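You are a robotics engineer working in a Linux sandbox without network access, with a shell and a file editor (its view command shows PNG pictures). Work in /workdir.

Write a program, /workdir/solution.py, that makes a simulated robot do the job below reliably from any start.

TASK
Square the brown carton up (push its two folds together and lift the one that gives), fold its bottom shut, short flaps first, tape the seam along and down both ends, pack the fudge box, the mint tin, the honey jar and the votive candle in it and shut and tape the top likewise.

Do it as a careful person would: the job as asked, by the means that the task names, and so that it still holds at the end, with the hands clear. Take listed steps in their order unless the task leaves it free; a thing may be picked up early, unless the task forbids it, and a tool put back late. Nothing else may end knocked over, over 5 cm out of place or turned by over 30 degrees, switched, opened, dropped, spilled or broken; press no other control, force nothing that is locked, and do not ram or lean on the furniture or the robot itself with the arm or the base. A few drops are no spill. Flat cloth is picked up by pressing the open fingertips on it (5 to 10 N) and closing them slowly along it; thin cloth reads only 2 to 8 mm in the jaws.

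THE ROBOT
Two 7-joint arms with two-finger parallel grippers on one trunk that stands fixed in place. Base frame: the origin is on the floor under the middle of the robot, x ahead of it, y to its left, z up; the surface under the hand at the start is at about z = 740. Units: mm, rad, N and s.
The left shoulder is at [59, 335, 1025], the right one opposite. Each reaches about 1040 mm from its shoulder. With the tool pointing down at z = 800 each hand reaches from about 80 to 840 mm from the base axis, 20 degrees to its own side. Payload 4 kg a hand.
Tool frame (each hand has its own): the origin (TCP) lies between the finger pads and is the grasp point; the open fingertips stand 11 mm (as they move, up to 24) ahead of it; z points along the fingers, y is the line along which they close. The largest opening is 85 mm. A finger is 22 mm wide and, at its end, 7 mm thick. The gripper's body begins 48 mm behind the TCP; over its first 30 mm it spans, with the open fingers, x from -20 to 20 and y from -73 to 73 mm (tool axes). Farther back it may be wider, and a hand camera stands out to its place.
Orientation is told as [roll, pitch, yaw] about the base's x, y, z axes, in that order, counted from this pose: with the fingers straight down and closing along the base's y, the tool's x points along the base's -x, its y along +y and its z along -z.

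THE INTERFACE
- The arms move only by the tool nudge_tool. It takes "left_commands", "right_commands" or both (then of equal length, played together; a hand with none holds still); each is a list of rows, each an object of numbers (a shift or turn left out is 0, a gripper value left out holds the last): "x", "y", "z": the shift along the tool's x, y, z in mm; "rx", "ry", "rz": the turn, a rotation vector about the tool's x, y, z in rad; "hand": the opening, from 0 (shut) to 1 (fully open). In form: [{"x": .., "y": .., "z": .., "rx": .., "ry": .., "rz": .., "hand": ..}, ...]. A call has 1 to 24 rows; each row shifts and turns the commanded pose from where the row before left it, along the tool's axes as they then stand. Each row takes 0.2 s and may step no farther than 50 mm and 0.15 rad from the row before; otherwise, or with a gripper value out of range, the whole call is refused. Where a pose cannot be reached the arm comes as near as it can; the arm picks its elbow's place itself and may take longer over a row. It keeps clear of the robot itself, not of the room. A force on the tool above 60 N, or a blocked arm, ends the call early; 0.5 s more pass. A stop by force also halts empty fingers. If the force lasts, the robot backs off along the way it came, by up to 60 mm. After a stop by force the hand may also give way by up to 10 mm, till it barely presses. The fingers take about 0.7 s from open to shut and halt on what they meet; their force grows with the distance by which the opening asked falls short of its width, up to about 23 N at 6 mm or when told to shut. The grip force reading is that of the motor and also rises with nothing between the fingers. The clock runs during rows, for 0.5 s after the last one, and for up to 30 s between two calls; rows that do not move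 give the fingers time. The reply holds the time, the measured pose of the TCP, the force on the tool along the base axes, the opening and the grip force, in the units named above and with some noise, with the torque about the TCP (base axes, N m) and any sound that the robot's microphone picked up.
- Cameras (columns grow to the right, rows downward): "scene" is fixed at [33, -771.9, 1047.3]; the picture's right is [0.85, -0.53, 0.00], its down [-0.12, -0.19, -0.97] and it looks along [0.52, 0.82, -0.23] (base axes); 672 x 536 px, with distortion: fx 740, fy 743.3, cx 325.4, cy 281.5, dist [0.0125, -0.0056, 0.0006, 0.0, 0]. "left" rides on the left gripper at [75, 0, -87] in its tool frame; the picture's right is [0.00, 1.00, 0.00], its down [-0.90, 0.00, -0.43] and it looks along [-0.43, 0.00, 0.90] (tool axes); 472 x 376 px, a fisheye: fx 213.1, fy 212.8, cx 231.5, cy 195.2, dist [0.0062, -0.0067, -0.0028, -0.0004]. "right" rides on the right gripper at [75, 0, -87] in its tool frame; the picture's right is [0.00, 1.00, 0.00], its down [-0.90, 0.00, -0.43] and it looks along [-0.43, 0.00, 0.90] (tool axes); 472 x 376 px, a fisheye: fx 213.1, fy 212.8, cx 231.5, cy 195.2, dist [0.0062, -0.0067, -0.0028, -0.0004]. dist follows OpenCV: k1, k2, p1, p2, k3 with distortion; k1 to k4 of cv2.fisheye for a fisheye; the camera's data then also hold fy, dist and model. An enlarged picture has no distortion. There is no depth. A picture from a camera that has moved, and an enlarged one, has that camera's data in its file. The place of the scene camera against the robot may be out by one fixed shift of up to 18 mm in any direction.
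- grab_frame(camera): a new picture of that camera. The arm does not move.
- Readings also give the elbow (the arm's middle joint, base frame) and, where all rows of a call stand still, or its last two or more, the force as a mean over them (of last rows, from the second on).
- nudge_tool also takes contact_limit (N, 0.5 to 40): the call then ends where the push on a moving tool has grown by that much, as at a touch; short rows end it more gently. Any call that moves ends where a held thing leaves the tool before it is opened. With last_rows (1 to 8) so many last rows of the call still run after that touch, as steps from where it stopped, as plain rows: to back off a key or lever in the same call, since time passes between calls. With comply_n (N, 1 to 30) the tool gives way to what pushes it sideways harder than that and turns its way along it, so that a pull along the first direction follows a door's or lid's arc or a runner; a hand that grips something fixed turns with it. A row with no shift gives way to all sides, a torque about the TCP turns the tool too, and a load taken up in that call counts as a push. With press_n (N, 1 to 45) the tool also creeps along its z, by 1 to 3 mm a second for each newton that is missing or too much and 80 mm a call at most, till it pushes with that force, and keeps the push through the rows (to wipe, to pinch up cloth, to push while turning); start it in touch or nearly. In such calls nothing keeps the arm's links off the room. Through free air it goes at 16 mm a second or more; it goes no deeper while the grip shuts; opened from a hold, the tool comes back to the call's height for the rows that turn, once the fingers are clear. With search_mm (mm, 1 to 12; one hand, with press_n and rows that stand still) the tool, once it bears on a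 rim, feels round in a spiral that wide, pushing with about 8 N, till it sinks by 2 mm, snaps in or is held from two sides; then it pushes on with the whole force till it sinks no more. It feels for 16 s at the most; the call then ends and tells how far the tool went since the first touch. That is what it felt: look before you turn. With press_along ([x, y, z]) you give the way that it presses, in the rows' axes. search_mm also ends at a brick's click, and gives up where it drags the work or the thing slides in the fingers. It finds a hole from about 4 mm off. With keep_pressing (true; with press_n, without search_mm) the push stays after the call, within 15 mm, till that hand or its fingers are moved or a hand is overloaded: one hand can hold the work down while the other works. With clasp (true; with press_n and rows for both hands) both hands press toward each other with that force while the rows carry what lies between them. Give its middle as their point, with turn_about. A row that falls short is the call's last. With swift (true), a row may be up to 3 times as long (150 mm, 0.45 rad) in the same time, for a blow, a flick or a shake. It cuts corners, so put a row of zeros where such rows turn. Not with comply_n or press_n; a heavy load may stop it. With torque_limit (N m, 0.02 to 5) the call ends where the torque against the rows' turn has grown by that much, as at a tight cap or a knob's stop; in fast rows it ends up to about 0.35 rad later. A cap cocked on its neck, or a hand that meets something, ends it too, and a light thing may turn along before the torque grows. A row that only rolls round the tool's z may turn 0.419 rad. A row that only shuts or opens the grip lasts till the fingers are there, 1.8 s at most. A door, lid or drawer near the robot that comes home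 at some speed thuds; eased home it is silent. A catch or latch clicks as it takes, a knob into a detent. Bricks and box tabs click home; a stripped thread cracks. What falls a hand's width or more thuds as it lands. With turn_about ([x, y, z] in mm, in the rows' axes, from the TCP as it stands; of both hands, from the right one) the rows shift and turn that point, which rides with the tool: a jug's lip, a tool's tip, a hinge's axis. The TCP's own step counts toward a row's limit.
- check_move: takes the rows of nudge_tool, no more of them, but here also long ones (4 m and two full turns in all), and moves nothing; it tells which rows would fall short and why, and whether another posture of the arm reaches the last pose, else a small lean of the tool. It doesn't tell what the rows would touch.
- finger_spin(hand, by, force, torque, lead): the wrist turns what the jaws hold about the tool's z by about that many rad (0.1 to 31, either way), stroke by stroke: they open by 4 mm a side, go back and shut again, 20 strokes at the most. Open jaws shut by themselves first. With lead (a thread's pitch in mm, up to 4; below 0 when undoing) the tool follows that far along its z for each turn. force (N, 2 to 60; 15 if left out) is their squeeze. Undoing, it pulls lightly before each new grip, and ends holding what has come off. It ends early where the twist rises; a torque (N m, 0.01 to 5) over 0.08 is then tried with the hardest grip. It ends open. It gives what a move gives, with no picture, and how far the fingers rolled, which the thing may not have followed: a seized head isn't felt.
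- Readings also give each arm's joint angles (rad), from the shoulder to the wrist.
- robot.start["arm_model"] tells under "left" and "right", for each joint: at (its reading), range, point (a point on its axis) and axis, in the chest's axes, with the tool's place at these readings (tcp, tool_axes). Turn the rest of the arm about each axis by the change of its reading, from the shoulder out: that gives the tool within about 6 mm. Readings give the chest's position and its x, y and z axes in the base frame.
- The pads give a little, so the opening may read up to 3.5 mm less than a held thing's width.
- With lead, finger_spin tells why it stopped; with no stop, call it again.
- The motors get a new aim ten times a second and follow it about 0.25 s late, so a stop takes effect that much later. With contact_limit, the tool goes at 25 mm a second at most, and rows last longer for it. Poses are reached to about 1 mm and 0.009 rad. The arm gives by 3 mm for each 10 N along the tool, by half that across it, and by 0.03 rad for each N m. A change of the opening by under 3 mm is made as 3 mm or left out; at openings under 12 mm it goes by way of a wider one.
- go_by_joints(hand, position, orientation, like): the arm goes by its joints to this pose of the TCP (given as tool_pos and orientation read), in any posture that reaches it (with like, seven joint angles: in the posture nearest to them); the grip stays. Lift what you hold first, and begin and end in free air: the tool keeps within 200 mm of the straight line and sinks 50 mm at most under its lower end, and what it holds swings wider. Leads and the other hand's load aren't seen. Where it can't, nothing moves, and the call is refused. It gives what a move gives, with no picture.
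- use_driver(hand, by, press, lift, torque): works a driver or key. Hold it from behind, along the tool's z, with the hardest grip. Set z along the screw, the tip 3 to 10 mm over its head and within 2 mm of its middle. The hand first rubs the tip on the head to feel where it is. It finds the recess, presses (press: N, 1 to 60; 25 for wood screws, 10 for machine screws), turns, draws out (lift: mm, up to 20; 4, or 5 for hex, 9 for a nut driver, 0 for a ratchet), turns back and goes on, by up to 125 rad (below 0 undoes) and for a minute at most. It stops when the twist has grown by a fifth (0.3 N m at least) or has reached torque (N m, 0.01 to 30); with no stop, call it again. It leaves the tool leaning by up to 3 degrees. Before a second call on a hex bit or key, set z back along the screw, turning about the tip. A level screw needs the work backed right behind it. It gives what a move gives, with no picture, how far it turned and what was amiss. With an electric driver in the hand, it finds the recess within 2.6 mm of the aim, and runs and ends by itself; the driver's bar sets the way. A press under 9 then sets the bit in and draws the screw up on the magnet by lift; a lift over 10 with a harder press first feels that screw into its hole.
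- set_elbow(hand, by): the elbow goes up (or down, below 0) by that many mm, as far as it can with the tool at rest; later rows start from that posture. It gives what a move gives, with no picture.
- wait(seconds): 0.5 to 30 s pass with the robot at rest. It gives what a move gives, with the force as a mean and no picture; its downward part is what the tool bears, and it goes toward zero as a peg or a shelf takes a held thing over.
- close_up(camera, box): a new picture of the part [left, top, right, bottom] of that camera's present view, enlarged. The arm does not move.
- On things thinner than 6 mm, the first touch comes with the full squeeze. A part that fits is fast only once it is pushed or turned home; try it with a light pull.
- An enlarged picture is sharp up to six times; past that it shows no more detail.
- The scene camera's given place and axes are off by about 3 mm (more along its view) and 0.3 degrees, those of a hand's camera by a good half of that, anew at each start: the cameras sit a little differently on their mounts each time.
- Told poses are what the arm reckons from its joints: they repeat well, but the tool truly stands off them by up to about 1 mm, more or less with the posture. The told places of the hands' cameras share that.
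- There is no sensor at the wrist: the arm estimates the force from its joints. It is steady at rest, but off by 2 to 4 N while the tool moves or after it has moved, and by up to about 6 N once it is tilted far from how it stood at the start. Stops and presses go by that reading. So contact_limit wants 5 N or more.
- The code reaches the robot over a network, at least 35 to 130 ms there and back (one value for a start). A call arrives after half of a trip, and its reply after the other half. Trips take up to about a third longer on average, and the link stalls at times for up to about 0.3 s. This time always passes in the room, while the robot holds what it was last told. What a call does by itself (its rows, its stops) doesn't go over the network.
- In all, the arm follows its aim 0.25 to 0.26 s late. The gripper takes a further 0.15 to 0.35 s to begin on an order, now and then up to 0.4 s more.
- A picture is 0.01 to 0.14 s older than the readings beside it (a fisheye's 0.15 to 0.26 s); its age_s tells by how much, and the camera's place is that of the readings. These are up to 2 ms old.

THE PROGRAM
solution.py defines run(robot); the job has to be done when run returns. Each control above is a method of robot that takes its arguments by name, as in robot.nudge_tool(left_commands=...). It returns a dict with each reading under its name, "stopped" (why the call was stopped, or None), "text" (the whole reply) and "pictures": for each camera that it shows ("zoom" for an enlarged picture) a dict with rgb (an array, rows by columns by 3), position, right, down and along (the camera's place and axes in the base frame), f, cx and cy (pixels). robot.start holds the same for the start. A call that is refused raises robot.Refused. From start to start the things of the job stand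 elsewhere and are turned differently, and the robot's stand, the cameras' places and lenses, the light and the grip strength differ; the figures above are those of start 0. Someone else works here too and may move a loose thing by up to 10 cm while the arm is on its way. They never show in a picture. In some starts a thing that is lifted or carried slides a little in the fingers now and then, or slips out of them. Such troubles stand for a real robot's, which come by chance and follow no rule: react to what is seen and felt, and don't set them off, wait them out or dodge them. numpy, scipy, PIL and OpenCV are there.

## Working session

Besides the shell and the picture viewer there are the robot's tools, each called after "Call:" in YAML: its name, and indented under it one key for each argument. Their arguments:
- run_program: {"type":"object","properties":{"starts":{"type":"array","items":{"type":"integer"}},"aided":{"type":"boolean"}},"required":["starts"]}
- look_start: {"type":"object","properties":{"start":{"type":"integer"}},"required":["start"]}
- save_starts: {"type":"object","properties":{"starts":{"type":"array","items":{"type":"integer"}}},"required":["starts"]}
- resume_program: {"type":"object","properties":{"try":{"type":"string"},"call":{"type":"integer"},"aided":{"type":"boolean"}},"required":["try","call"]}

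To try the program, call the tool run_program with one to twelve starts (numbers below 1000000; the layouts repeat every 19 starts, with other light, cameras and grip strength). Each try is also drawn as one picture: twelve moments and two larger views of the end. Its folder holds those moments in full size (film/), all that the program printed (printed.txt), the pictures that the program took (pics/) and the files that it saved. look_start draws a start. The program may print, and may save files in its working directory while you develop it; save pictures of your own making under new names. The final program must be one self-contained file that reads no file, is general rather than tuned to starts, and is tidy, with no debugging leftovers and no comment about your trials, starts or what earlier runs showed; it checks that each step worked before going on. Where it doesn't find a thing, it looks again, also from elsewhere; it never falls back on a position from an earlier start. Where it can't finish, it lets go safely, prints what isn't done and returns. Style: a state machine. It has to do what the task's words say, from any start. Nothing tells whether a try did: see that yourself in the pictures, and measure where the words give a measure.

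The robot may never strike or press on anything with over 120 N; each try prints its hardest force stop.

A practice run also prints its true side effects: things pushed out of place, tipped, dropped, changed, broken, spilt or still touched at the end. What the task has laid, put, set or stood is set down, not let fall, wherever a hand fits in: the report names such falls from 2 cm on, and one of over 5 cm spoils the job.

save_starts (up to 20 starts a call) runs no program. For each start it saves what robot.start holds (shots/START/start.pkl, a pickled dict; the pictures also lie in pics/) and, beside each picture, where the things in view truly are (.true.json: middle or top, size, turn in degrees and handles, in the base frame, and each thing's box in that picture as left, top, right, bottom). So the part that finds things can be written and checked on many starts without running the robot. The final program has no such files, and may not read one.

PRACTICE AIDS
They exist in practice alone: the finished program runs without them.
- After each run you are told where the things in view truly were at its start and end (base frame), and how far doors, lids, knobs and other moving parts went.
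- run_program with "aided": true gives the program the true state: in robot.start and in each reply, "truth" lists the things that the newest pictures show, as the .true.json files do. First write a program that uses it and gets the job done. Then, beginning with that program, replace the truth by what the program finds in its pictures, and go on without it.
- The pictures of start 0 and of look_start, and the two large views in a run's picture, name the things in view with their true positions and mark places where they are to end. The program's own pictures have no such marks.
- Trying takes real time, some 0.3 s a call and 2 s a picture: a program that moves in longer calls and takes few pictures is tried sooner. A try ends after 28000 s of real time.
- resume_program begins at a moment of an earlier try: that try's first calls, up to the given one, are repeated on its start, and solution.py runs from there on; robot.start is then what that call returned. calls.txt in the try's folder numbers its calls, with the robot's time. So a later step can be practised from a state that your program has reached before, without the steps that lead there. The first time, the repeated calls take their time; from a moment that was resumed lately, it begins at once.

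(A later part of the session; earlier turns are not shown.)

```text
truly, at the start (base frame, mm): brown carton middle [387.0, -66.0, 742.0], turned -114.0 degrees; fudge box middle [497.0, 124.0, 755.0], turned 94.0 degrees; brown carton inside top [347.0, -48.0, 818.0], turned -114.0 degrees; mint tin middle [487.0, 236.0, 752.0], turned 107.0 degrees; honey jar middle [610.0, 76.0, 761.0], turned 104.0 degrees; votive candle middle [394.0, 161.0, 759.0], turned -100.0 degrees; brown carton front top flap middle [469.0, -102.0, 742.0], turned to 0.0 degrees (shut 90.0, open 0.0); brown carton left top flap middle [479.0, -69.0, 748.0], turned to 0.0 degrees (shut 90.0, open 0.0); brown carton back top flap middle [408.0, -239.0, 751.0], turned to 0.0 degrees (shut 90.0, open 0.0); leaflet middle [761.0, -134.0, 873.0], turned -90.0 degrees; brown carton left wall middle [402.0, -34.0, 748.0], turned to 2.0 degrees (shut 90.0, open 0.0); brown carton back wall middle [326.0, -203.0, 751.0], turned to 178.0 degrees (shut 90.0, open 0.0); brown carton left bottom flap middle [324.0, 0.0, 748.0], turned to 0.0 degrees (shut 90.0, open 0.0); brown carton front bottom flap middle [306.0, -30.0, 742.0], turned to 0.0 degrees (shut 90.0, open 0.0); brown carton back bottom flap middle [245.0, -167.0, 751.0], turned to 0.0 degrees (shut 90.0, open 0.0); brown carton right bottom flap middle [235.0, -201.0, 744.0], turned to -0.0 degrees (shut 90.0, open 0.0)
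truly, at the end (base frame, mm): brown carton middle [522.0, -192.0, 792.0], turned -88.0 degrees; green tape gun middle [427.0, -515.0, 769.0], turned 8.0 degrees; brown carton right top flap middle [446.0, -272.0, 839.0], turned to 90.7 degrees (shut 90.0, open 0.0); brown carton left top flap middle [444.0, -125.0, 839.0], turned to 90.3 degrees (shut 90.0, open 0.0); brown carton left wall middle [441.0, -87.0, 792.0], turned to 87.5 degrees (shut 90.0, open 0.0); brown carton right wall middle [449.0, -310.0, 792.0], turned to 87.5 degrees (shut 90.0, open 0.0); brown carton back top flap middle [407.0, -203.0, 843.0], turned to 90.2 degrees (shut 90.0, open 0.0); brown carton front top flap middle [484.0, -194.0, 843.0], turned to 90.3 degrees (shut 90.0, open 0.0); brown carton back wall middle [369.0, -205.0, 792.0], turned to 92.5 degrees (shut 90.0, open 0.0)
truly, parts that move: brown carton front top flap turns from 90 (shut) to 0 (open) degrees: 0 at the start, 0 to 90.3 on the way, 90.3 at the end; brown carton left top flap turns from 90 (shut) to 0 (open) degrees: 0 at the start, 0 to 149.8 on the way, 90.3 at the end; brown carton back top flap turns from 90 (shut) to 0 (open) degrees: 0 at the start, 0 to 90.3 on the way, 90.2 at the end; brown carton left wall turns from 90 (shut) to 0 (open) degrees: 2 at the start, 2 to 135 on the way, 87.5 at the end; brown carton back wall turns from 90 (shut) to 0 (open) degrees: 178 at the start, 45 to 178 on the way, 92.5 at the end; brown carton left bottom flap turns from 90 (shut) to 0 (open) degrees: 0 at the start, 0 to 150.5 on the way, 89.7 at the end; brown carton front bottom flap turns from 90 (shut) to 0 (open) degrees: 0 at the start, 0 to 90.3 on the way, 90 at the end; brown carton back bottom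 flap turns from 90 (shut) to 0 (open) degrees: 0 at the start, 0 to 90.4 on the way, 90 at the end
The carton is packed and taped.

start 78: the program ran to its end; ended at 704 s after 365 calls; force stops 0; side effects: none; picture: runs/071_start78/film.png
truly, at the start (base frame, mm): fudge box middle [636.0, 8.0, 755.0], turned -19.0 degrees; brown carton inside top [499.0, -259.0, 818.0], turned -78.0 degrees; mint tin middle [429.0, 150.0, 752.0], turned -139.0 degrees; honey jar middle [517.0, -81.0, 761.0], turned -180.0 degrees; votive candle middle [418.0, -17.0, 759.0], turned 120.0 degrees; brown carton back bottom flap middle [487.0, -415.0, 751.0], turned to 0.0 degrees (shut 90.0, open 0.0); brown carton right bottom flap middle [498.0, -449.0, 744.0], turned to -0.0 degrees (shut 90.0, open 0.0); brown carton back wall middle [574.0, -397.0, 751.0], turned to 178.0 degrees (shut 90.0, open 0.0); brown carton right wall middle [581.0, -431.0, 744.0], turned to 2.0 degrees (shut 90.0, open 0.0); green tape gun middle [466.0, -649.0, 769.0], turned -3.0 degrees; brown carton front bottom flap middle [456.0, -269.0, 742.0], turned to 0.0 degrees (shut 90.0, open 0.0); brown carton back top flap middle [661.0, -378.0, 751.0], turned to 0.0 degrees (shut 90.0, open 0.0); brown carton right top flap middle [664.0, -414.0, 744.0], turned to -0.0 degrees (shut 90.0, open 0.0); brown carton left bottom flap middle [453.0, -233.0, 748.0], turned to 0.0 degrees (shut 90.0, open 0.0); brown carton left wall middle [536.0, -216.0, 748.0], turned to 2.0 degrees (shut 90.0, open 0.0); brown carton left top flap middle [619.0, -198.0, 748.0], turned to 0.0 degrees (shut 90.0, open 0.0)
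truly, at the end (base frame, mm): brown carton middle [517.0, -274.0, 792.0], turned -89.0 degrees; green tape gun middle [470.0, -650.0, 769.0], turned -3.0 degrees; brown carton right top flap middle [439.0, -352.0, 839.0], turned to 90.6 degrees (shut 90.0, open 0.0); brown carton right wall middle [441.0, -391.0, 792.0], turned to 87.4 degrees (shut 90.0, open 0.0); brown carton left top flap middle [440.0, -205.0, 838.0], turned to 91.2 degrees (shut 90.0, open 0.0); brown carton left wall middle [438.0, -167.0, 792.0], turned to 87.4 degrees (shut 90.0, open 0.0); brown carton back top flap middle [401.0, -282.0, 843.0], turned to 90.2 degrees (shut 90.0, open 0.0); brown carton front top flap middle [478.0, -275.0, 843.0], turned to 90.3 degrees (shut 90.0, open 0.0); brown carton back wall middle [363.0, -283.0, 792.0], turned to 92.6 degrees (shut 90.0, open 0.0)
truly, parts that move: brown carton back bottom flap turns from 90 (shut) to 0 (open) degrees: 0 at the start, 0 to 90.4 on the way, 90 at the end; brown carton right bottom flap turns from 90 (shut) to 0 (open) degrees: -0 at the start, -0 to 152.9 on the way, 89.7 at the end; brown carton back wall turns from 90 (shut) to 0 (open) degrees: 178 at the start, 45 to 178 on the way, 92.6 at the end; brown carton right wall turns from 90 (shut) to 0 (open) degrees: 2 at the start, 2 to 135 on the way, 87.4 at the end; brown carton front bottom flap turns from 90 (shut) to 0 (open) degrees: 0 at the start, 0 to 90.3 on the way, 90 at the end; brown carton back top flap turns from 90 (shut) to 0 (open) degrees: 0 at the start, 0 to 90.4 on the way, 90.2 at the end; brown carton right top flap turns from 90 (shut) to 0 (open) degrees: -0 at the start, -0 to 150.5 on the way, 90.6 at the end; brown carton left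 bottom flap turns from 90 (shut) to 0 (open) degrees: 0 at the start, 0 to 150.6 on the way, 89.7 at the end
The carton is packed and taped.

start 79: the program ran to its end; ended at 791 s after 435 calls; force stops 0; side effects: none; picture: runs/071_start79/film.png
truly, at the start (base frame, mm): brown carton middle [392.0, -99.0, 742.0], turned -86.0 degrees; fudge box middle [490.0, 198.0, 755.0], turned 110.0 degrees; brown carton inside top [348.0, -103.0, 818.0], turned -86.0 degrees; mint tin middle [384.0, 156.0, 752.0], turned -149.0 degrees; honey jar middle [376.0, 245.0, 761.0], turned 41.0 degrees; votive candle middle [620.0, 64.0, 759.0], turned -145.0 degrees; brown carton back top flap middle [492.0, -242.0, 751.0], turned to 0.0 degrees (shut 90.0, open 0.0); brown carton back wall middle [403.0, -249.0, 751.0], turned to 178.0 degrees (shut 90.0, open 0.0); brown carton front top flap middle [481.0, -93.0, 742.0], turned to 0.0 degrees (shut 90.0, open 0.0); brown carton back bottom flap middle [315.0, -256.0, 751.0], turned to 0.0 degrees (shut 90.0, open 0.0); brown carton left top flap middle [474.0, -58.0, 748.0], turned to 0.0 degrees (shut 90.0, open 0.0); brown carton left wall middle [389.0, -64.0, 748.0], turned to 2.0 degrees (shut 90.0, open 0.0); brown carton front bottom flap middle [303.0, -106.0, 742.0], turned to 0.0 degrees (shut 90.0, open 0.0); brown carton left bottom flap middle [305.0, -71.0, 748.0], turned to 0.0 degrees (shut 90.0, open 0.0); green tape gun middle [556.0, -506.0, 769.0], turned 3.0 degrees; leaflet middle [817.0, -114.0, 873.0], turned -91.0 degrees
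truly, at the end (base frame, mm): brown carton middle [523.0, -193.0, 792.0], turned -88.0 degrees; green tape gun middle [563.0, -507.0, 769.0], turned 2.0 degrees; brown carton left top flap middle [445.0, -125.0, 839.0], turned to 90.3 degrees (shut 90.0, open 0.0); brown carton right top flap middle [447.0, -273.0, 839.0], turned to 90.7 degrees (shut 90.0, open 0.0); brown carton left wall middle [442.0, -87.0, 792.0], turned to 87.5 degrees (shut 90.0, open 0.0); brown carton right wall middle [450.0, -311.0, 792.0], turned to 87.5 degrees (shut 90.0, open 0.0); brown carton back top flap middle [407.0, -204.0, 843.0], turned to 90.2 degrees (shut 90.0, open 0.0); brown carton front top flap middle [484.0, -195.0, 843.0], turned to 90.3 degrees (shut 90.0, open 0.0)
truly, parts that move: brown carton back top flap turns from 90 (shut) to 0 (open) degrees: 0 at the start, 0 to 90.3 on the way, 90.2 at the end; brown carton back wall turns from 90 (shut) to 0 (open) degrees: 178 at the start, 45 to 178 on the way, 92.5 at the end; brown carton front top flap turns from 90 (shut) to 0 (open) degrees: 0 at the start, 0 to 90.4 on the way, 90.3 at the end; brown carton back bottom flap turns from 90 (shut) to 0 (open) degrees: 0 at the start, 0 to 90.4 on the way, 90 at the end; brown carton left top flap turns from 90 (shut) to 0 (open) degrees: 0 at the start, 0 to 149.9 on the way, 90.3 at the end; brown carton left wall turns from 90 (shut) to 0 (open) degrees: 2 at the start, 2 to 135 on the way, 87.5 at the end; brown carton front bottom flap turns from 90 (shut) to 0 (open) degrees: 0 at the start, 0 to 90.3 on the way, 90 at the end; brown carton left bottom flap turns from 90 (shut) to 0 (open) degrees: 0 at the start, 0 to 151.2 on the way, 89.7 at the end
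tape (bottom): the tape gun slipped out of the right hand
pack (top): the mint tin slipped out of the left hand
pack (top): the mint tin has been moved
The carton is packed and taped.

start 80: the program ran to its end; ended at 880 s after 449 calls; force stops 0; side effects: none; picture: runs/071_start80/film.png
truly, at the start (base frame, mm): brown carton middle [374.0, -35.0, 742.0], turned -92.0 degrees; fudge box middle [603.0, 212.0, 755.0], turned 156.0 degrees; brown carton inside top [330.0, -33.0, 818.0], turned -92.0 degrees; mint tin middle [361.0, 170.0, 752.0], turned -12.0 degrees; honey jar middle [269.0, 194.0, 761.0], turned -107.0 degrees; votive candle middle [381.0, 281.0, 759.0], turned 18.0 degrees; leaflet middle [671.0, -88.0, 873.0], turned -92.0 degrees; brown carton back top flap middle [458.0, -188.0, 751.0], turned to 0.0 degrees (shut 90.0, open 0.0); brown carton back wall middle [369.0, -185.0, 751.0], turned to 178.0 degrees (shut 90.0, open 0.0); brown carton front top flap middle [463.0, -38.0, 742.0], turned to 0.0 degrees (shut 90.0, open 0.0); brown carton left top flap middle [460.0, -3.0, 748.0], turned to 0.0 degrees (shut 90.0, open 0.0); brown carton left wall middle [375.0, 0.0, 748.0], turned to 2.0 degrees (shut 90.0, open 0.0); green tape gun middle [415.0, -397.0, 769.0], turned -4.0 degrees; brown carton back bottom flap middle [281.0, -182.0, 751.0], turned to 0.0 degrees (shut 90.0, open 0.0); brown carton front bottom flap middle [286.0, -32.0, 742.0], turned to 0.0 degrees (shut 90.0, open 0.0); brown carton left bottom flap middle [291.0, 3.0, 748.0], turned to 0.0 degrees (shut 90.0, open 0.0)
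truly, at the end (base frame, mm): brown carton middle [471.0, -153.0, 792.0], turned -90.0 degrees; green tape gun middle [425.0, -396.0, 769.0], turned -5.0 degrees; brown carton right top flap middle [393.0, -231.0, 839.0], turned to 90.7 degrees (shut 90.0, open 0.0); brown carton left top flap middle [395.0, -83.0, 838.0], turned to 91.5 degrees (shut 90.0, open 0.0); brown carton right wall middle [394.0, -269.0, 792.0], turned to 87.4 degrees (shut 90.0, open 0.0); brown carton left wall middle [393.0, -45.0, 792.0], turned to 87.4 degrees (shut 90.0, open 0.0); brown carton back top flap middle [355.0, -161.0, 843.0], turned to 90.1 degrees (shut 90.0, open 0.0); brown carton front top flap middle [432.0, -154.0, 843.0], turned to 90.3 degrees (shut 90.0, open 0.0)
truly, parts that move: brown carton back top flap turns from 90 (shut) to 0 (open) degrees: 0 at the start, 0 to 90.4 on the way, 90.1 at the end; brown carton back wall turns from 90 (shut) to 0 (open) degrees: 178 at the start, 45 to 178 on the way, 92.6 at the end; brown carton front top flap turns from 90 (shut) to 0 (open) degrees: 0 at the start, 0 to 90.4 on the way, 90.3 at the end; brown carton left top flap turns from 90 (shut) to 0 (open) degrees: 0 at the start, 0 to 152.1 on the way, 91.5 at the end; brown carton left wall turns from 90 (shut) to 0 (open) degrees: 2 at the start, 2 to 135 on the way, 87.4 at the end; brown carton back bottom flap turns from 90 (shut) to 0 (open) degrees: 0 at the start, 0 to 90.4 on the way, 90 at the end; brown carton front bottom flap turns from 90 (shut) to 0 (open) degrees: 0 at the start, 0 to 90.4 on the way, 90 at the end; brown carton left bottom flap turns from 90 (shut) to 0 (open) degrees: 0 at the start, 0 to 152.5 on the way, 89.7 at the end
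tape (bottom): the tape gun slipped out of the right hand
tape (bottom): the tape gun slipped out of the right hand
The carton is packed and taped.

start 81: the program ran to its end; ended at 733 s after 380 calls; force stops 0; side effects: none; picture: runs/071_start81/film.png
truly, at the start (base frame, mm): brown carton middle [417.0, -267.0, 742.0], turned -86.0 degrees; fudge box middle [464.0, -42.0, 755.0], turned 66.0 degrees; brown carton inside top [372.0, -270.0, 818.0], turned -86.0 degrees; mint tin middle [452.0, 122.0, 752.0], turned -136.0 degrees; honey jar middle [294.0, -90.0, 761.0], turned 102.0 degrees; votive candle middle [295.0, 16.0, 759.0], turned 15.0 degrees; brown carton back wall middle [427.0, -417.0, 751.0], turned to 178.0 degrees (shut 90.0, open 0.0); brown carton back bottom flap middle [339.0, -423.0, 751.0], turned to 0.0 degrees (shut 90.0, open 0.0); brown carton back top flap middle [516.0, -410.0, 751.0], turned to 0.0 degrees (shut 90.0, open 0.0); brown carton right wall middle [430.0, -452.0, 744.0], turned to 2.0 degrees (shut 90.0, open 0.0); brown carton left wall middle [414.0, -232.0, 748.0], turned to 2.0 degrees (shut 90.0, open 0.0); brown carton right bottom flap middle [345.0, -458.0, 744.0], turned to -0.0 degrees (shut 90.0, open 0.0); brown carton front bottom flap middle [328.0, -273.0, 742.0], turned to 0.0 degrees (shut 90.0, open 0.0); brown carton left bottom flap middle [329.0, -238.0, 748.0], turned to 0.0 degrees (shut 90.0, open 0.0); brown carton right top flap middle [514.0, -446.0, 744.0], turned to -0.0 degrees (shut 90.0, open 0.0); brown carton front top flap middle [505.0, -261.0, 742.0], turned to 0.0 degrees (shut 90.0, open 0.0)
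truly, at the end (base frame, mm): brown carton middle [527.0, -234.0, 792.0], turned -88.0 degrees; green tape gun middle [458.0, -638.0, 769.0], turned 4.0 degrees; brown carton right top flap middle [451.0, -313.0, 839.0], turned to 90.6 degrees (shut 90.0, open 0.0); brown carton left top flap middle [449.0, -166.0, 839.0], turned to 90.6 degrees (shut 90.0, open 0.0); brown carton left wall middle [446.0, -128.0, 792.0], turned to 87.5 degrees (shut 90.0, open 0.0); brown carton right wall middle [454.0, -351.0, 792.0], turned to 87.5 degrees (shut 90.0, open 0.0); brown carton back top flap middle [412.0, -244.0, 843.0], turned to 90.2 degrees (shut 90.0, open 0.0); brown carton front top flap middle [488.0, -235.0, 843.0], turned to 90.3 degrees (shut 90.0, open 0.0); brown carton back wall middle [373.0, -245.0, 792.0], turned to 92.5 degrees (shut 90.0, open 0.0)
truly, parts that move: brown carton back wall turns from 90 (shut) to 0 (open) degrees: 178 at the start, 45 to 178 on the way, 92.5 at the end; brown carton back bottom flap turns from 90 (shut) to 0 (open) degrees: 0 at the start, 0 to 90.4 on the way, 90 at the end; brown carton back top flap turns from 90 (shut) to 0 (open) degrees: 0 at the start, 0 to 90.3 on the way, 90.2 at the end; brown carton right wall turns from 90 (shut) to 0 (open) degrees: 2 at the start, 2 to 135 on the way, 87.5 at the end; brown carton left wall turns from 90 (shut) to 0 (open) degrees: 2 at the start, 2 to 135 on the way, 87.5 at the end; brown carton right bottom flap turns from 90 (shut) to 0 (open) degrees: -0 at the start, -0 to 152.9 on the way, 89.7 at the end; brown carton front bottom flap turns from 90 (shut) to 0 (open) degrees: 0 at the start, 0 to 90.3 on the way, 90 at the end; brown carton left bottom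 flap turns from 90 (shut) to 0 (open) degrees: 0 at the start, 0 to 151.5 on the way, 89.7 at the end
The carton is packed and taped.

start 82: the program ran to its end; ended at 679 s after 365 calls; force stops 0; side effects: none; picture: runs/071_start82/film.png
truly, at the start (base frame, mm): brown carton middle [435.0, -125.0, 742.0], turned -90.0 degrees; fudge box middle [465.0, 105.0, 755.0], turned -111.0 degrees; brown carton inside top [390.0, -125.0, 818.0], turned -90.0 degrees; mint tin middle [608.0, -8.0, 752.0], turned -43.0 degrees; honey jar middle [637.0, 164.0, 761.0], turned -59.0 degrees; votive candle middle [367.0, 227.0, 759.0], turned -26.0 degrees; brown carton back wall middle [435.0, -275.0, 751.0], turned to 178.0 degrees (shut 90.0, open 0.0); brown carton back top flap middle [524.0, -275.0, 751.0], turned to 0.0 degrees (shut 90.0, open 0.0); brown carton back bottom flap middle [346.0, -275.0, 751.0], turned to 0.0 degrees (shut 90.0, open 0.0); brown carton left top flap middle [520.0, -90.0, 748.0], turned to 0.0 degrees (shut 90.0, open 0.0); brown carton left wall middle [435.0, -90.0, 748.0], turned to 2.0 degrees (shut 90.0, open 0.0); brown carton front top flap middle [524.0, -125.0, 742.0], turned to 0.0 degrees (shut 90.0, open 0.0); brown carton front bottom flap middle [346.0, -125.0, 742.0], turned to 0.0 degrees (shut 90.0, open 0.0); brown carton left bottom flap middle [350.0, -90.0, 748.0], turned to 0.0 degrees (shut 90.0, open 0.0); leaflet middle [779.0, -200.0, 873.0], turned -90.0 degrees; green tape gun middle [439.0, -541.0, 769.0], turned 10.0 degrees
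truly, at the end (base frame, mm): brown carton middle [519.0, -192.0, 792.0], turned -89.0 degrees; green tape gun middle [444.0, -547.0, 769.0], turned 10.0 degrees; brown carton right top flap middle [442.0, -270.0, 839.0], turned to 90.5 degrees (shut 90.0, open 0.0); brown carton right wall middle [445.0, -309.0, 792.0], turned to 87.4 degrees (shut 90.0, open 0.0); brown carton left top flap middle [442.0, -123.0, 838.0], turned to 92.0 degrees (shut 90.0, open 0.0); brown carton left wall middle [439.0, -85.0, 792.0], turned to 87.4 degrees (shut 90.0, open 0.0); brown carton back top flap middle [404.0, -201.0, 843.0], turned to 90.2 degrees (shut 90.0, open 0.0); brown carton front top flap middle [481.0, -193.0, 843.0], turned to 90.4 degrees (shut 90.0, open 0.0); brown carton back wall middle [365.0, -202.0, 792.0], turned to 92.6 degrees (shut 90.0, open 0.0)
truly, parts that move: brown carton back wall turns from 90 (shut) to 0 (open) degrees: 178 at the start, 45 to 178 on the way, 92.6 at the end; brown carton back top flap turns from 90 (shut) to 0 (open) degrees: 0 at the start, 0 to 90.4 on the way, 90.2 at the end; brown carton back bottom flap turns from 90 (shut) to 0 (open) degrees: 0 at the start, 0 to 90.4 on the way, 90 at the end; brown carton left top flap turns from 90 (shut) to 0 (open) degrees: 0 at the start, 0 to 152.8 on the way, 92 at the end; brown carton left wall turns from 90 (shut) to 0 (open) degrees: 2 at the start, 2 to 135 on the way, 87.4 at the end; brown carton front top flap turns from 90 (shut) to 0 (open) degrees: 0 at the start, 0 to 90.4 on the way, 90.4 at the end; brown carton front bottom flap turns from 90 (shut) to 0 (open) degrees: 0 at the start, 0 to 90.4 on the way, 90 at the end; brown carton left bottom flap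 turns from 90 (shut) to 0 (open) degrees: 0 at the start, 0 to 152.8 on the way, 89.7 at the end
pack (top): the fudge box has been moved
The carton is packed and taped.

start 83: the program ran to its end; ended at 756 s after 403 calls; force stops 0; side effects: none; picture: runs/071_start83/film.png
truly, at the start (base frame, mm): brown carton middle [502.0, -146.0, 742.0], turned -113.0 degrees; fudge box middle [540.0, 170.0, 755.0], turned 110.0 degrees; brown carton inside top [461.0, -129.0, 818.0], turned -113.0 degrees; mint tin middle [455.0, 71.0, 752.0], turned -73.0 degrees; honey jar middle [565.0, 44.0, 761.0], turned 3.0 degrees; votive candle middle [656.0, 103.0, 759.0], turned 38.0 degrees; brown carton back wall middle [444.0, -284.0, 751.0], turned to 178.0 degrees (shut 90.0, open 0.0); brown carton back top flap middle [525.0, -319.0, 751.0], turned to 0.0 degrees (shut 90.0, open 0.0); brown carton back bottom flap middle [362.0, -249.0, 751.0], turned to 0.0 degrees (shut 90.0, open 0.0); brown carton front top flap middle [584.0, -181.0, 742.0], turned to 0.0 degrees (shut 90.0, open 0.0); brown carton left wall middle [516.0, -114.0, 748.0], turned to 2.0 degrees (shut 90.0, open 0.0); brown carton left top flap middle [594.0, -147.0, 748.0], turned to 0.0 degrees (shut 90.0, open 0.0); brown carton front bottom flap middle [421.0, -111.0, 742.0], turned to 0.0 degrees (shut 90.0, open 0.0); brown carton left bottom flap middle [438.0, -81.0, 748.0], turned to 0.0 degrees (shut 90.0, open 0.0); leaflet middle [854.0, -205.0, 873.0], turned -88.0 degrees
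truly, at the end (base frame, mm): brown carton middle [521.0, -193.0, 792.0], turned -88.0 degrees; brown carton left top flap middle [444.0, -125.0, 838.0], turned to 91.1 degrees (shut 90.0, open 0.0); brown carton right top flap middle [445.0, -273.0, 839.0], turned to 90.7 degrees (shut 90.0, open 0.0); brown carton left wall middle [441.0, -87.0, 792.0], turned to 87.4 degrees (shut 90.0, open 0.0); green tape gun middle [564.0, -679.0, 769.0], turned 28.0 degrees; brown carton right wall middle [448.0, -311.0, 792.0], turned to 87.4 degrees (shut 90.0, open 0.0); brown carton back top flap middle [406.0, -203.0, 843.0], turned to 90.2 degrees (shut 90.0, open 0.0); brown carton front top flap middle [483.0, -195.0, 843.0], turned to 90.3 degrees (shut 90.0, open 0.0); brown carton back wall middle [368.0, -205.0, 792.0], turned to 92.6 degrees (shut 90.0, open 0.0)
truly, parts that move: brown carton back wall turns from 90 (shut) to 0 (open) degrees: 178 at the start, 45 to 178 on the way, 92.6 at the end; brown carton back top flap turns from 90 (shut) to 0 (open) degrees: 0 at the start, 0 to 90.4 on the way, 90.2 at the end; brown carton back bottom flap turns from 90 (shut) to 0 (open) degrees: 0 at the start, 0 to 90.4 on the way, 90 at the end; brown carton front top flap turns from 90 (shut) to 0 (open) degrees: 0 at the start, 0 to 90.4 on the way, 90.3 at the end; brown carton left wall turns from 90 (shut) to 0 (open) degrees: 2 at the start, 2 to 135 on the way, 87.4 at the end; brown carton left top flap turns from 90 (shut) to 0 (open) degrees: 0 at the start, 0 to 151.3 on the way, 91.1 at the end; brown carton front bottom flap turns from 90 (shut) to 0 (open) degrees: 0 at the start, 0 to 90.3 on the way, 90 at the end; brown carton left bottom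 flap turns from 90 (shut) to 0 (open) degrees: 0 at the start, 0 to 151 on the way, 89.7 at the end
pack (top): the mint tin has been moved
pack (top): the mint tin is not where it was
The carton is packed and taped.

start 84: the program ran to its end; ended at 800 s after 428 calls; force stops 0; side effects: none; picture: runs/071_start84/film.png
truly, at the start (base frame, mm): brown carton middle [385.0, -75.0, 742.0], turned -90.0 degrees; fudge box middle [570.0, 153.0, 755.0], turned -160.0 degrees; brown carton inside top [340.0, -75.0, 818.0], turned -90.0 degrees; mint tin middle [381.0, 174.0, 752.0], turned -168.0 degrees; honey jar middle [494.0, 275.0, 761.0], turned 158.0 degrees; votive candle middle [243.0, 197.0, 759.0], turned -108.0 degrees; leaflet middle [729.0, -150.0, 873.0], turned -90.0 degrees; brown carton front top flap middle [474.0, -75.0, 742.0], turned to 0.0 degrees (shut 90.0, open 0.0); brown carton left top flap middle [470.0, -40.0, 748.0], turned to 0.0 degrees (shut 90.0, open 0.0); brown carton back top flap middle [474.0, -225.0, 751.0], turned to 0.0 degrees (shut 90.0, open 0.0); brown carton left wall middle [385.0, -40.0, 748.0], turned to 2.0 degrees (shut 90.0, open 0.0); brown carton back wall middle [385.0, -225.0, 751.0], turned to 178.0 degrees (shut 90.0, open 0.0); brown carton left bottom flap middle [300.0, -40.0, 748.0], turned to 0.0 degrees (shut 90.0, open 0.0); brown carton front bottom flap middle [296.0, -75.0, 742.0], turned to 0.0 degrees (shut 90.0, open 0.0); brown carton back bottom flap middle [296.0, -225.0, 751.0], turned to 0.0 degrees (shut 90.0, open 0.0); green tape gun middle [389.0, -491.0, 769.0], turned 10.0 degrees
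truly, at the end (base frame, mm): brown carton middle [516.0, -192.0, 792.0], turned -88.0 degrees; green tape gun middle [399.0, -490.0, 769.0], turned 10.0 degrees; brown carton right top flap middle [441.0, -271.0, 839.0], turned to 90.4 degrees (shut 90.0, open 0.0); brown carton left top flap middle [439.0, -124.0, 838.0], turned to 91.2 degrees (shut 90.0, open 0.0); brown carton right wall middle [443.0, -309.0, 792.0], turned to 87.5 degrees (shut 90.0, open 0.0); brown carton left wall middle [436.0, -86.0, 792.0], turned to 87.5 degrees (shut 90.0, open 0.0); brown carton back top flap middle [401.0, -202.0, 843.0], turned to 90.2 degrees (shut 90.0, open 0.0); brown carton front top flap middle [478.0, -193.0, 843.0], turned to 90.3 degrees (shut 90.0, open 0.0); brown carton back wall middle [363.0, -203.0, 792.0], turned to 92.5 degrees (shut 90.0, open 0.0)
truly, parts that move: brown carton front top flap turns from 90 (shut) to 0 (open) degrees: 0 at the start, 0 to 90.4 on the way, 90.3 at the end; brown carton left top flap turns from 90 (shut) to 0 (open) degrees: 0 at the start, 0 to 151.6 on the way, 91.2 at the end; brown carton back top flap turns from 90 (shut) to 0 (open) degrees: 0 at the start, 0 to 90.4 on the way, 90.2 at the end; brown carton left wall turns from 90 (shut) to 0 (open) degrees: 2 at the start, 2 to 135 on the way, 87.5 at the end; brown carton back wall turns from 90 (shut) to 0 (open) degrees: 178 at the start, 45 to 178 on the way, 92.5 at the end; brown carton left bottom flap turns from 90 (shut) to 0 (open) degrees: 0 at the start, 0 to 153.2 on the way, 89.7 at the end; brown carton front bottom flap turns from 90 (shut) to 0 (open) degrees: 0 at the start, 0 to 90.4 on the way, 90 at the end; brown carton back bottom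 flap turns from 90 (shut) to 0 (open) degrees: 0 at the start, 0 to 90.4 on the way, 90 at the end
tape (top): the tape gun slipped out of the right hand
spot_gun (top): the tape gun does not lie where it did
tape (top): the tape gun slipped out of the right hand
The carton is packed and taped.

start 85: the program ran to its end; ended at 692 s after 369 calls; force stops 0; side effects: none; picture: runs/071_start85/film.png
truly, at the start (base frame, mm): brown carton middle [566.0, 84.0, 742.0], turned -95.0 degrees; fudge box middle [519.0, 400.0, 755.0], turned -129.0 degrees; brown carton inside top [522.0, 88.0, 818.0], turned -95.0 degrees; mint tin middle [371.0, 146.0, 752.0], turned 138.0 degrees; honey jar middle [661.0, 246.0, 761.0], turned 72.0 degrees; votive candle middle [583.0, 252.0, 759.0], turned 179.0 degrees; brown carton back bottom flap middle [465.0, -58.0, 751.0], turned to 0.0 degrees (shut 90.0, open 0.0); brown carton right bottom flap middle [466.0, -94.0, 744.0], turned to -0.0 degrees (shut 90.0, open 0.0); brown carton front bottom flap middle [478.0, 91.0, 742.0], turned to 0.0 degrees (shut 90.0, open 0.0); brown carton back wall middle [554.0, -66.0, 751.0], turned to 178.0 degrees (shut 90.0, open 0.0); brown carton left bottom flap middle [484.0, 126.0, 748.0], turned to 0.0 degrees (shut 90.0, open 0.0); brown carton left wall middle [569.0, 119.0, 748.0], turned to 2.0 degrees (shut 90.0, open 0.0); brown carton back top flap middle [642.0, -73.0, 751.0], turned to 0.0 degrees (shut 90.0, open 0.0); brown carton front top flap middle [655.0, 77.0, 742.0], turned to 0.0 degrees (shut 90.0, open 0.0); brown carton left top flap middle [654.0, 112.0, 748.0], turned to 0.0 degrees (shut 90.0, open 0.0)
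truly, at the end (base frame, mm): brown carton middle [526.0, -164.0, 792.0], turned -89.0 degrees; green tape gun middle [533.0, -405.0, 769.0], turned 24.0 degrees; brown carton left top flap middle [450.0, -95.0, 838.0], turned to 91.1 degrees (shut 90.0, open 0.0); brown carton right top flap middle [449.0, -242.0, 839.0], turned to 90.6 degrees (shut 90.0, open 0.0); brown carton left wall middle [447.0, -57.0, 792.0], turned to 87.4 degrees (shut 90.0, open 0.0); brown carton right wall middle [451.0, -280.0, 792.0], turned to 87.4 degrees (shut 90.0, open 0.0); brown carton back top flap middle [411.0, -172.0, 843.0], turned to 90.2 degrees (shut 90.0, open 0.0); brown carton front top flap middle [488.0, -165.0, 843.0], turned to 90.3 degrees (shut 90.0, open 0.0)
truly, parts that move: brown carton back bottom flap turns from 90 (shut) to 0 (open) degrees: 0 at the start, 0 to 90.4 on the way, 90 at the end; brown carton right bottom flap turns from 90 (shut) to 0 (open) degrees: -0 at the start, -0 to 154.9 on the way, 89.7 at the end; brown carton front bottom flap turns from 90 (shut) to 0 (open) degrees: 0 at the start, 0 to 90.3 on the way, 90 at the end; brown carton back wall turns from 90 (shut) to 0 (open) degrees: 178 at the start, 45 to 178 on the way, 92.6 at the end; brown carton left bottom flap turns from 90 (shut) to 0 (open) degrees: 0 at the start, 0 to 150.8 on the way, 89.7 at the end; brown carton left wall turns from 90 (shut) to 0 (open) degrees: 2 at the start, 2 to 135 on the way, 87.4 at the end; brown carton back top flap turns from 90 (shut) to 0 (open) degrees: 0 at the start, 0 to 90.4 on the way, 90.2 at the end; brown carton front top flap turns from 90 (shut) to 0 (open) degrees: 0 at the start, 0 to 90.3 on the way, 90.3 at the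 end
The carton is packed and taped.
```

```bash
cd /workdir; ls; wc -l src/*; cp -r src src_071; ls runs | tail -15; cat dev/b.py
```

```text
dev
pics
runs
shots
solution.py
src
src_049
src_052
src_053
src_058
src_063
src_066
start0
  337 src/a_base.py
  316 src/b_vision.py
  254 src/c_motion.py
  898 src/d_job.py
 1805 total
067_start71
067_start72
067_start73
071_start74
071_start75
071_start76
071_start77
071_start78
071_start79
071_start80
071_start81
071_start82
071_start83
071_start84
071_start85
import sys,base64,glob
# b.py [stop=state:end] [from=run:start:call] [final]
o=dict(a.split('=') if '=' in a else (a,1) for a in sys.argv[1:])
src=''.join(open(f).read() for f in sorted(glob.glob('/workdir/src/*.py')))
if 'final' not in o:
    blob,call=None,0
    if 'from' in o:
        r,k,c=o['from'].split(':'); call=int(c); f=glob.glob('/workdir/runs/%03d_start%s/ck_%03d_*.pkl'%(int(r),k,call))[-1]; print('resume',f.split('/')[-2:],call)
        blob=base64.b64encode(open(f,'rb').read()).decode()
    src+='\nBLOB=%r\nCALL=%d\nSTOP=%r\nDRAW=True\nTRUTH=True\n'%(blob,call,o.get('stop'))+open('/workdir/dev/dbg.py').read()
    if 'x' in o: src+=open('/workdir/dev/'+o['x']).read()
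open('/workdir/solution.py','w').write(src); compile(src,'solution.py','exec')
```

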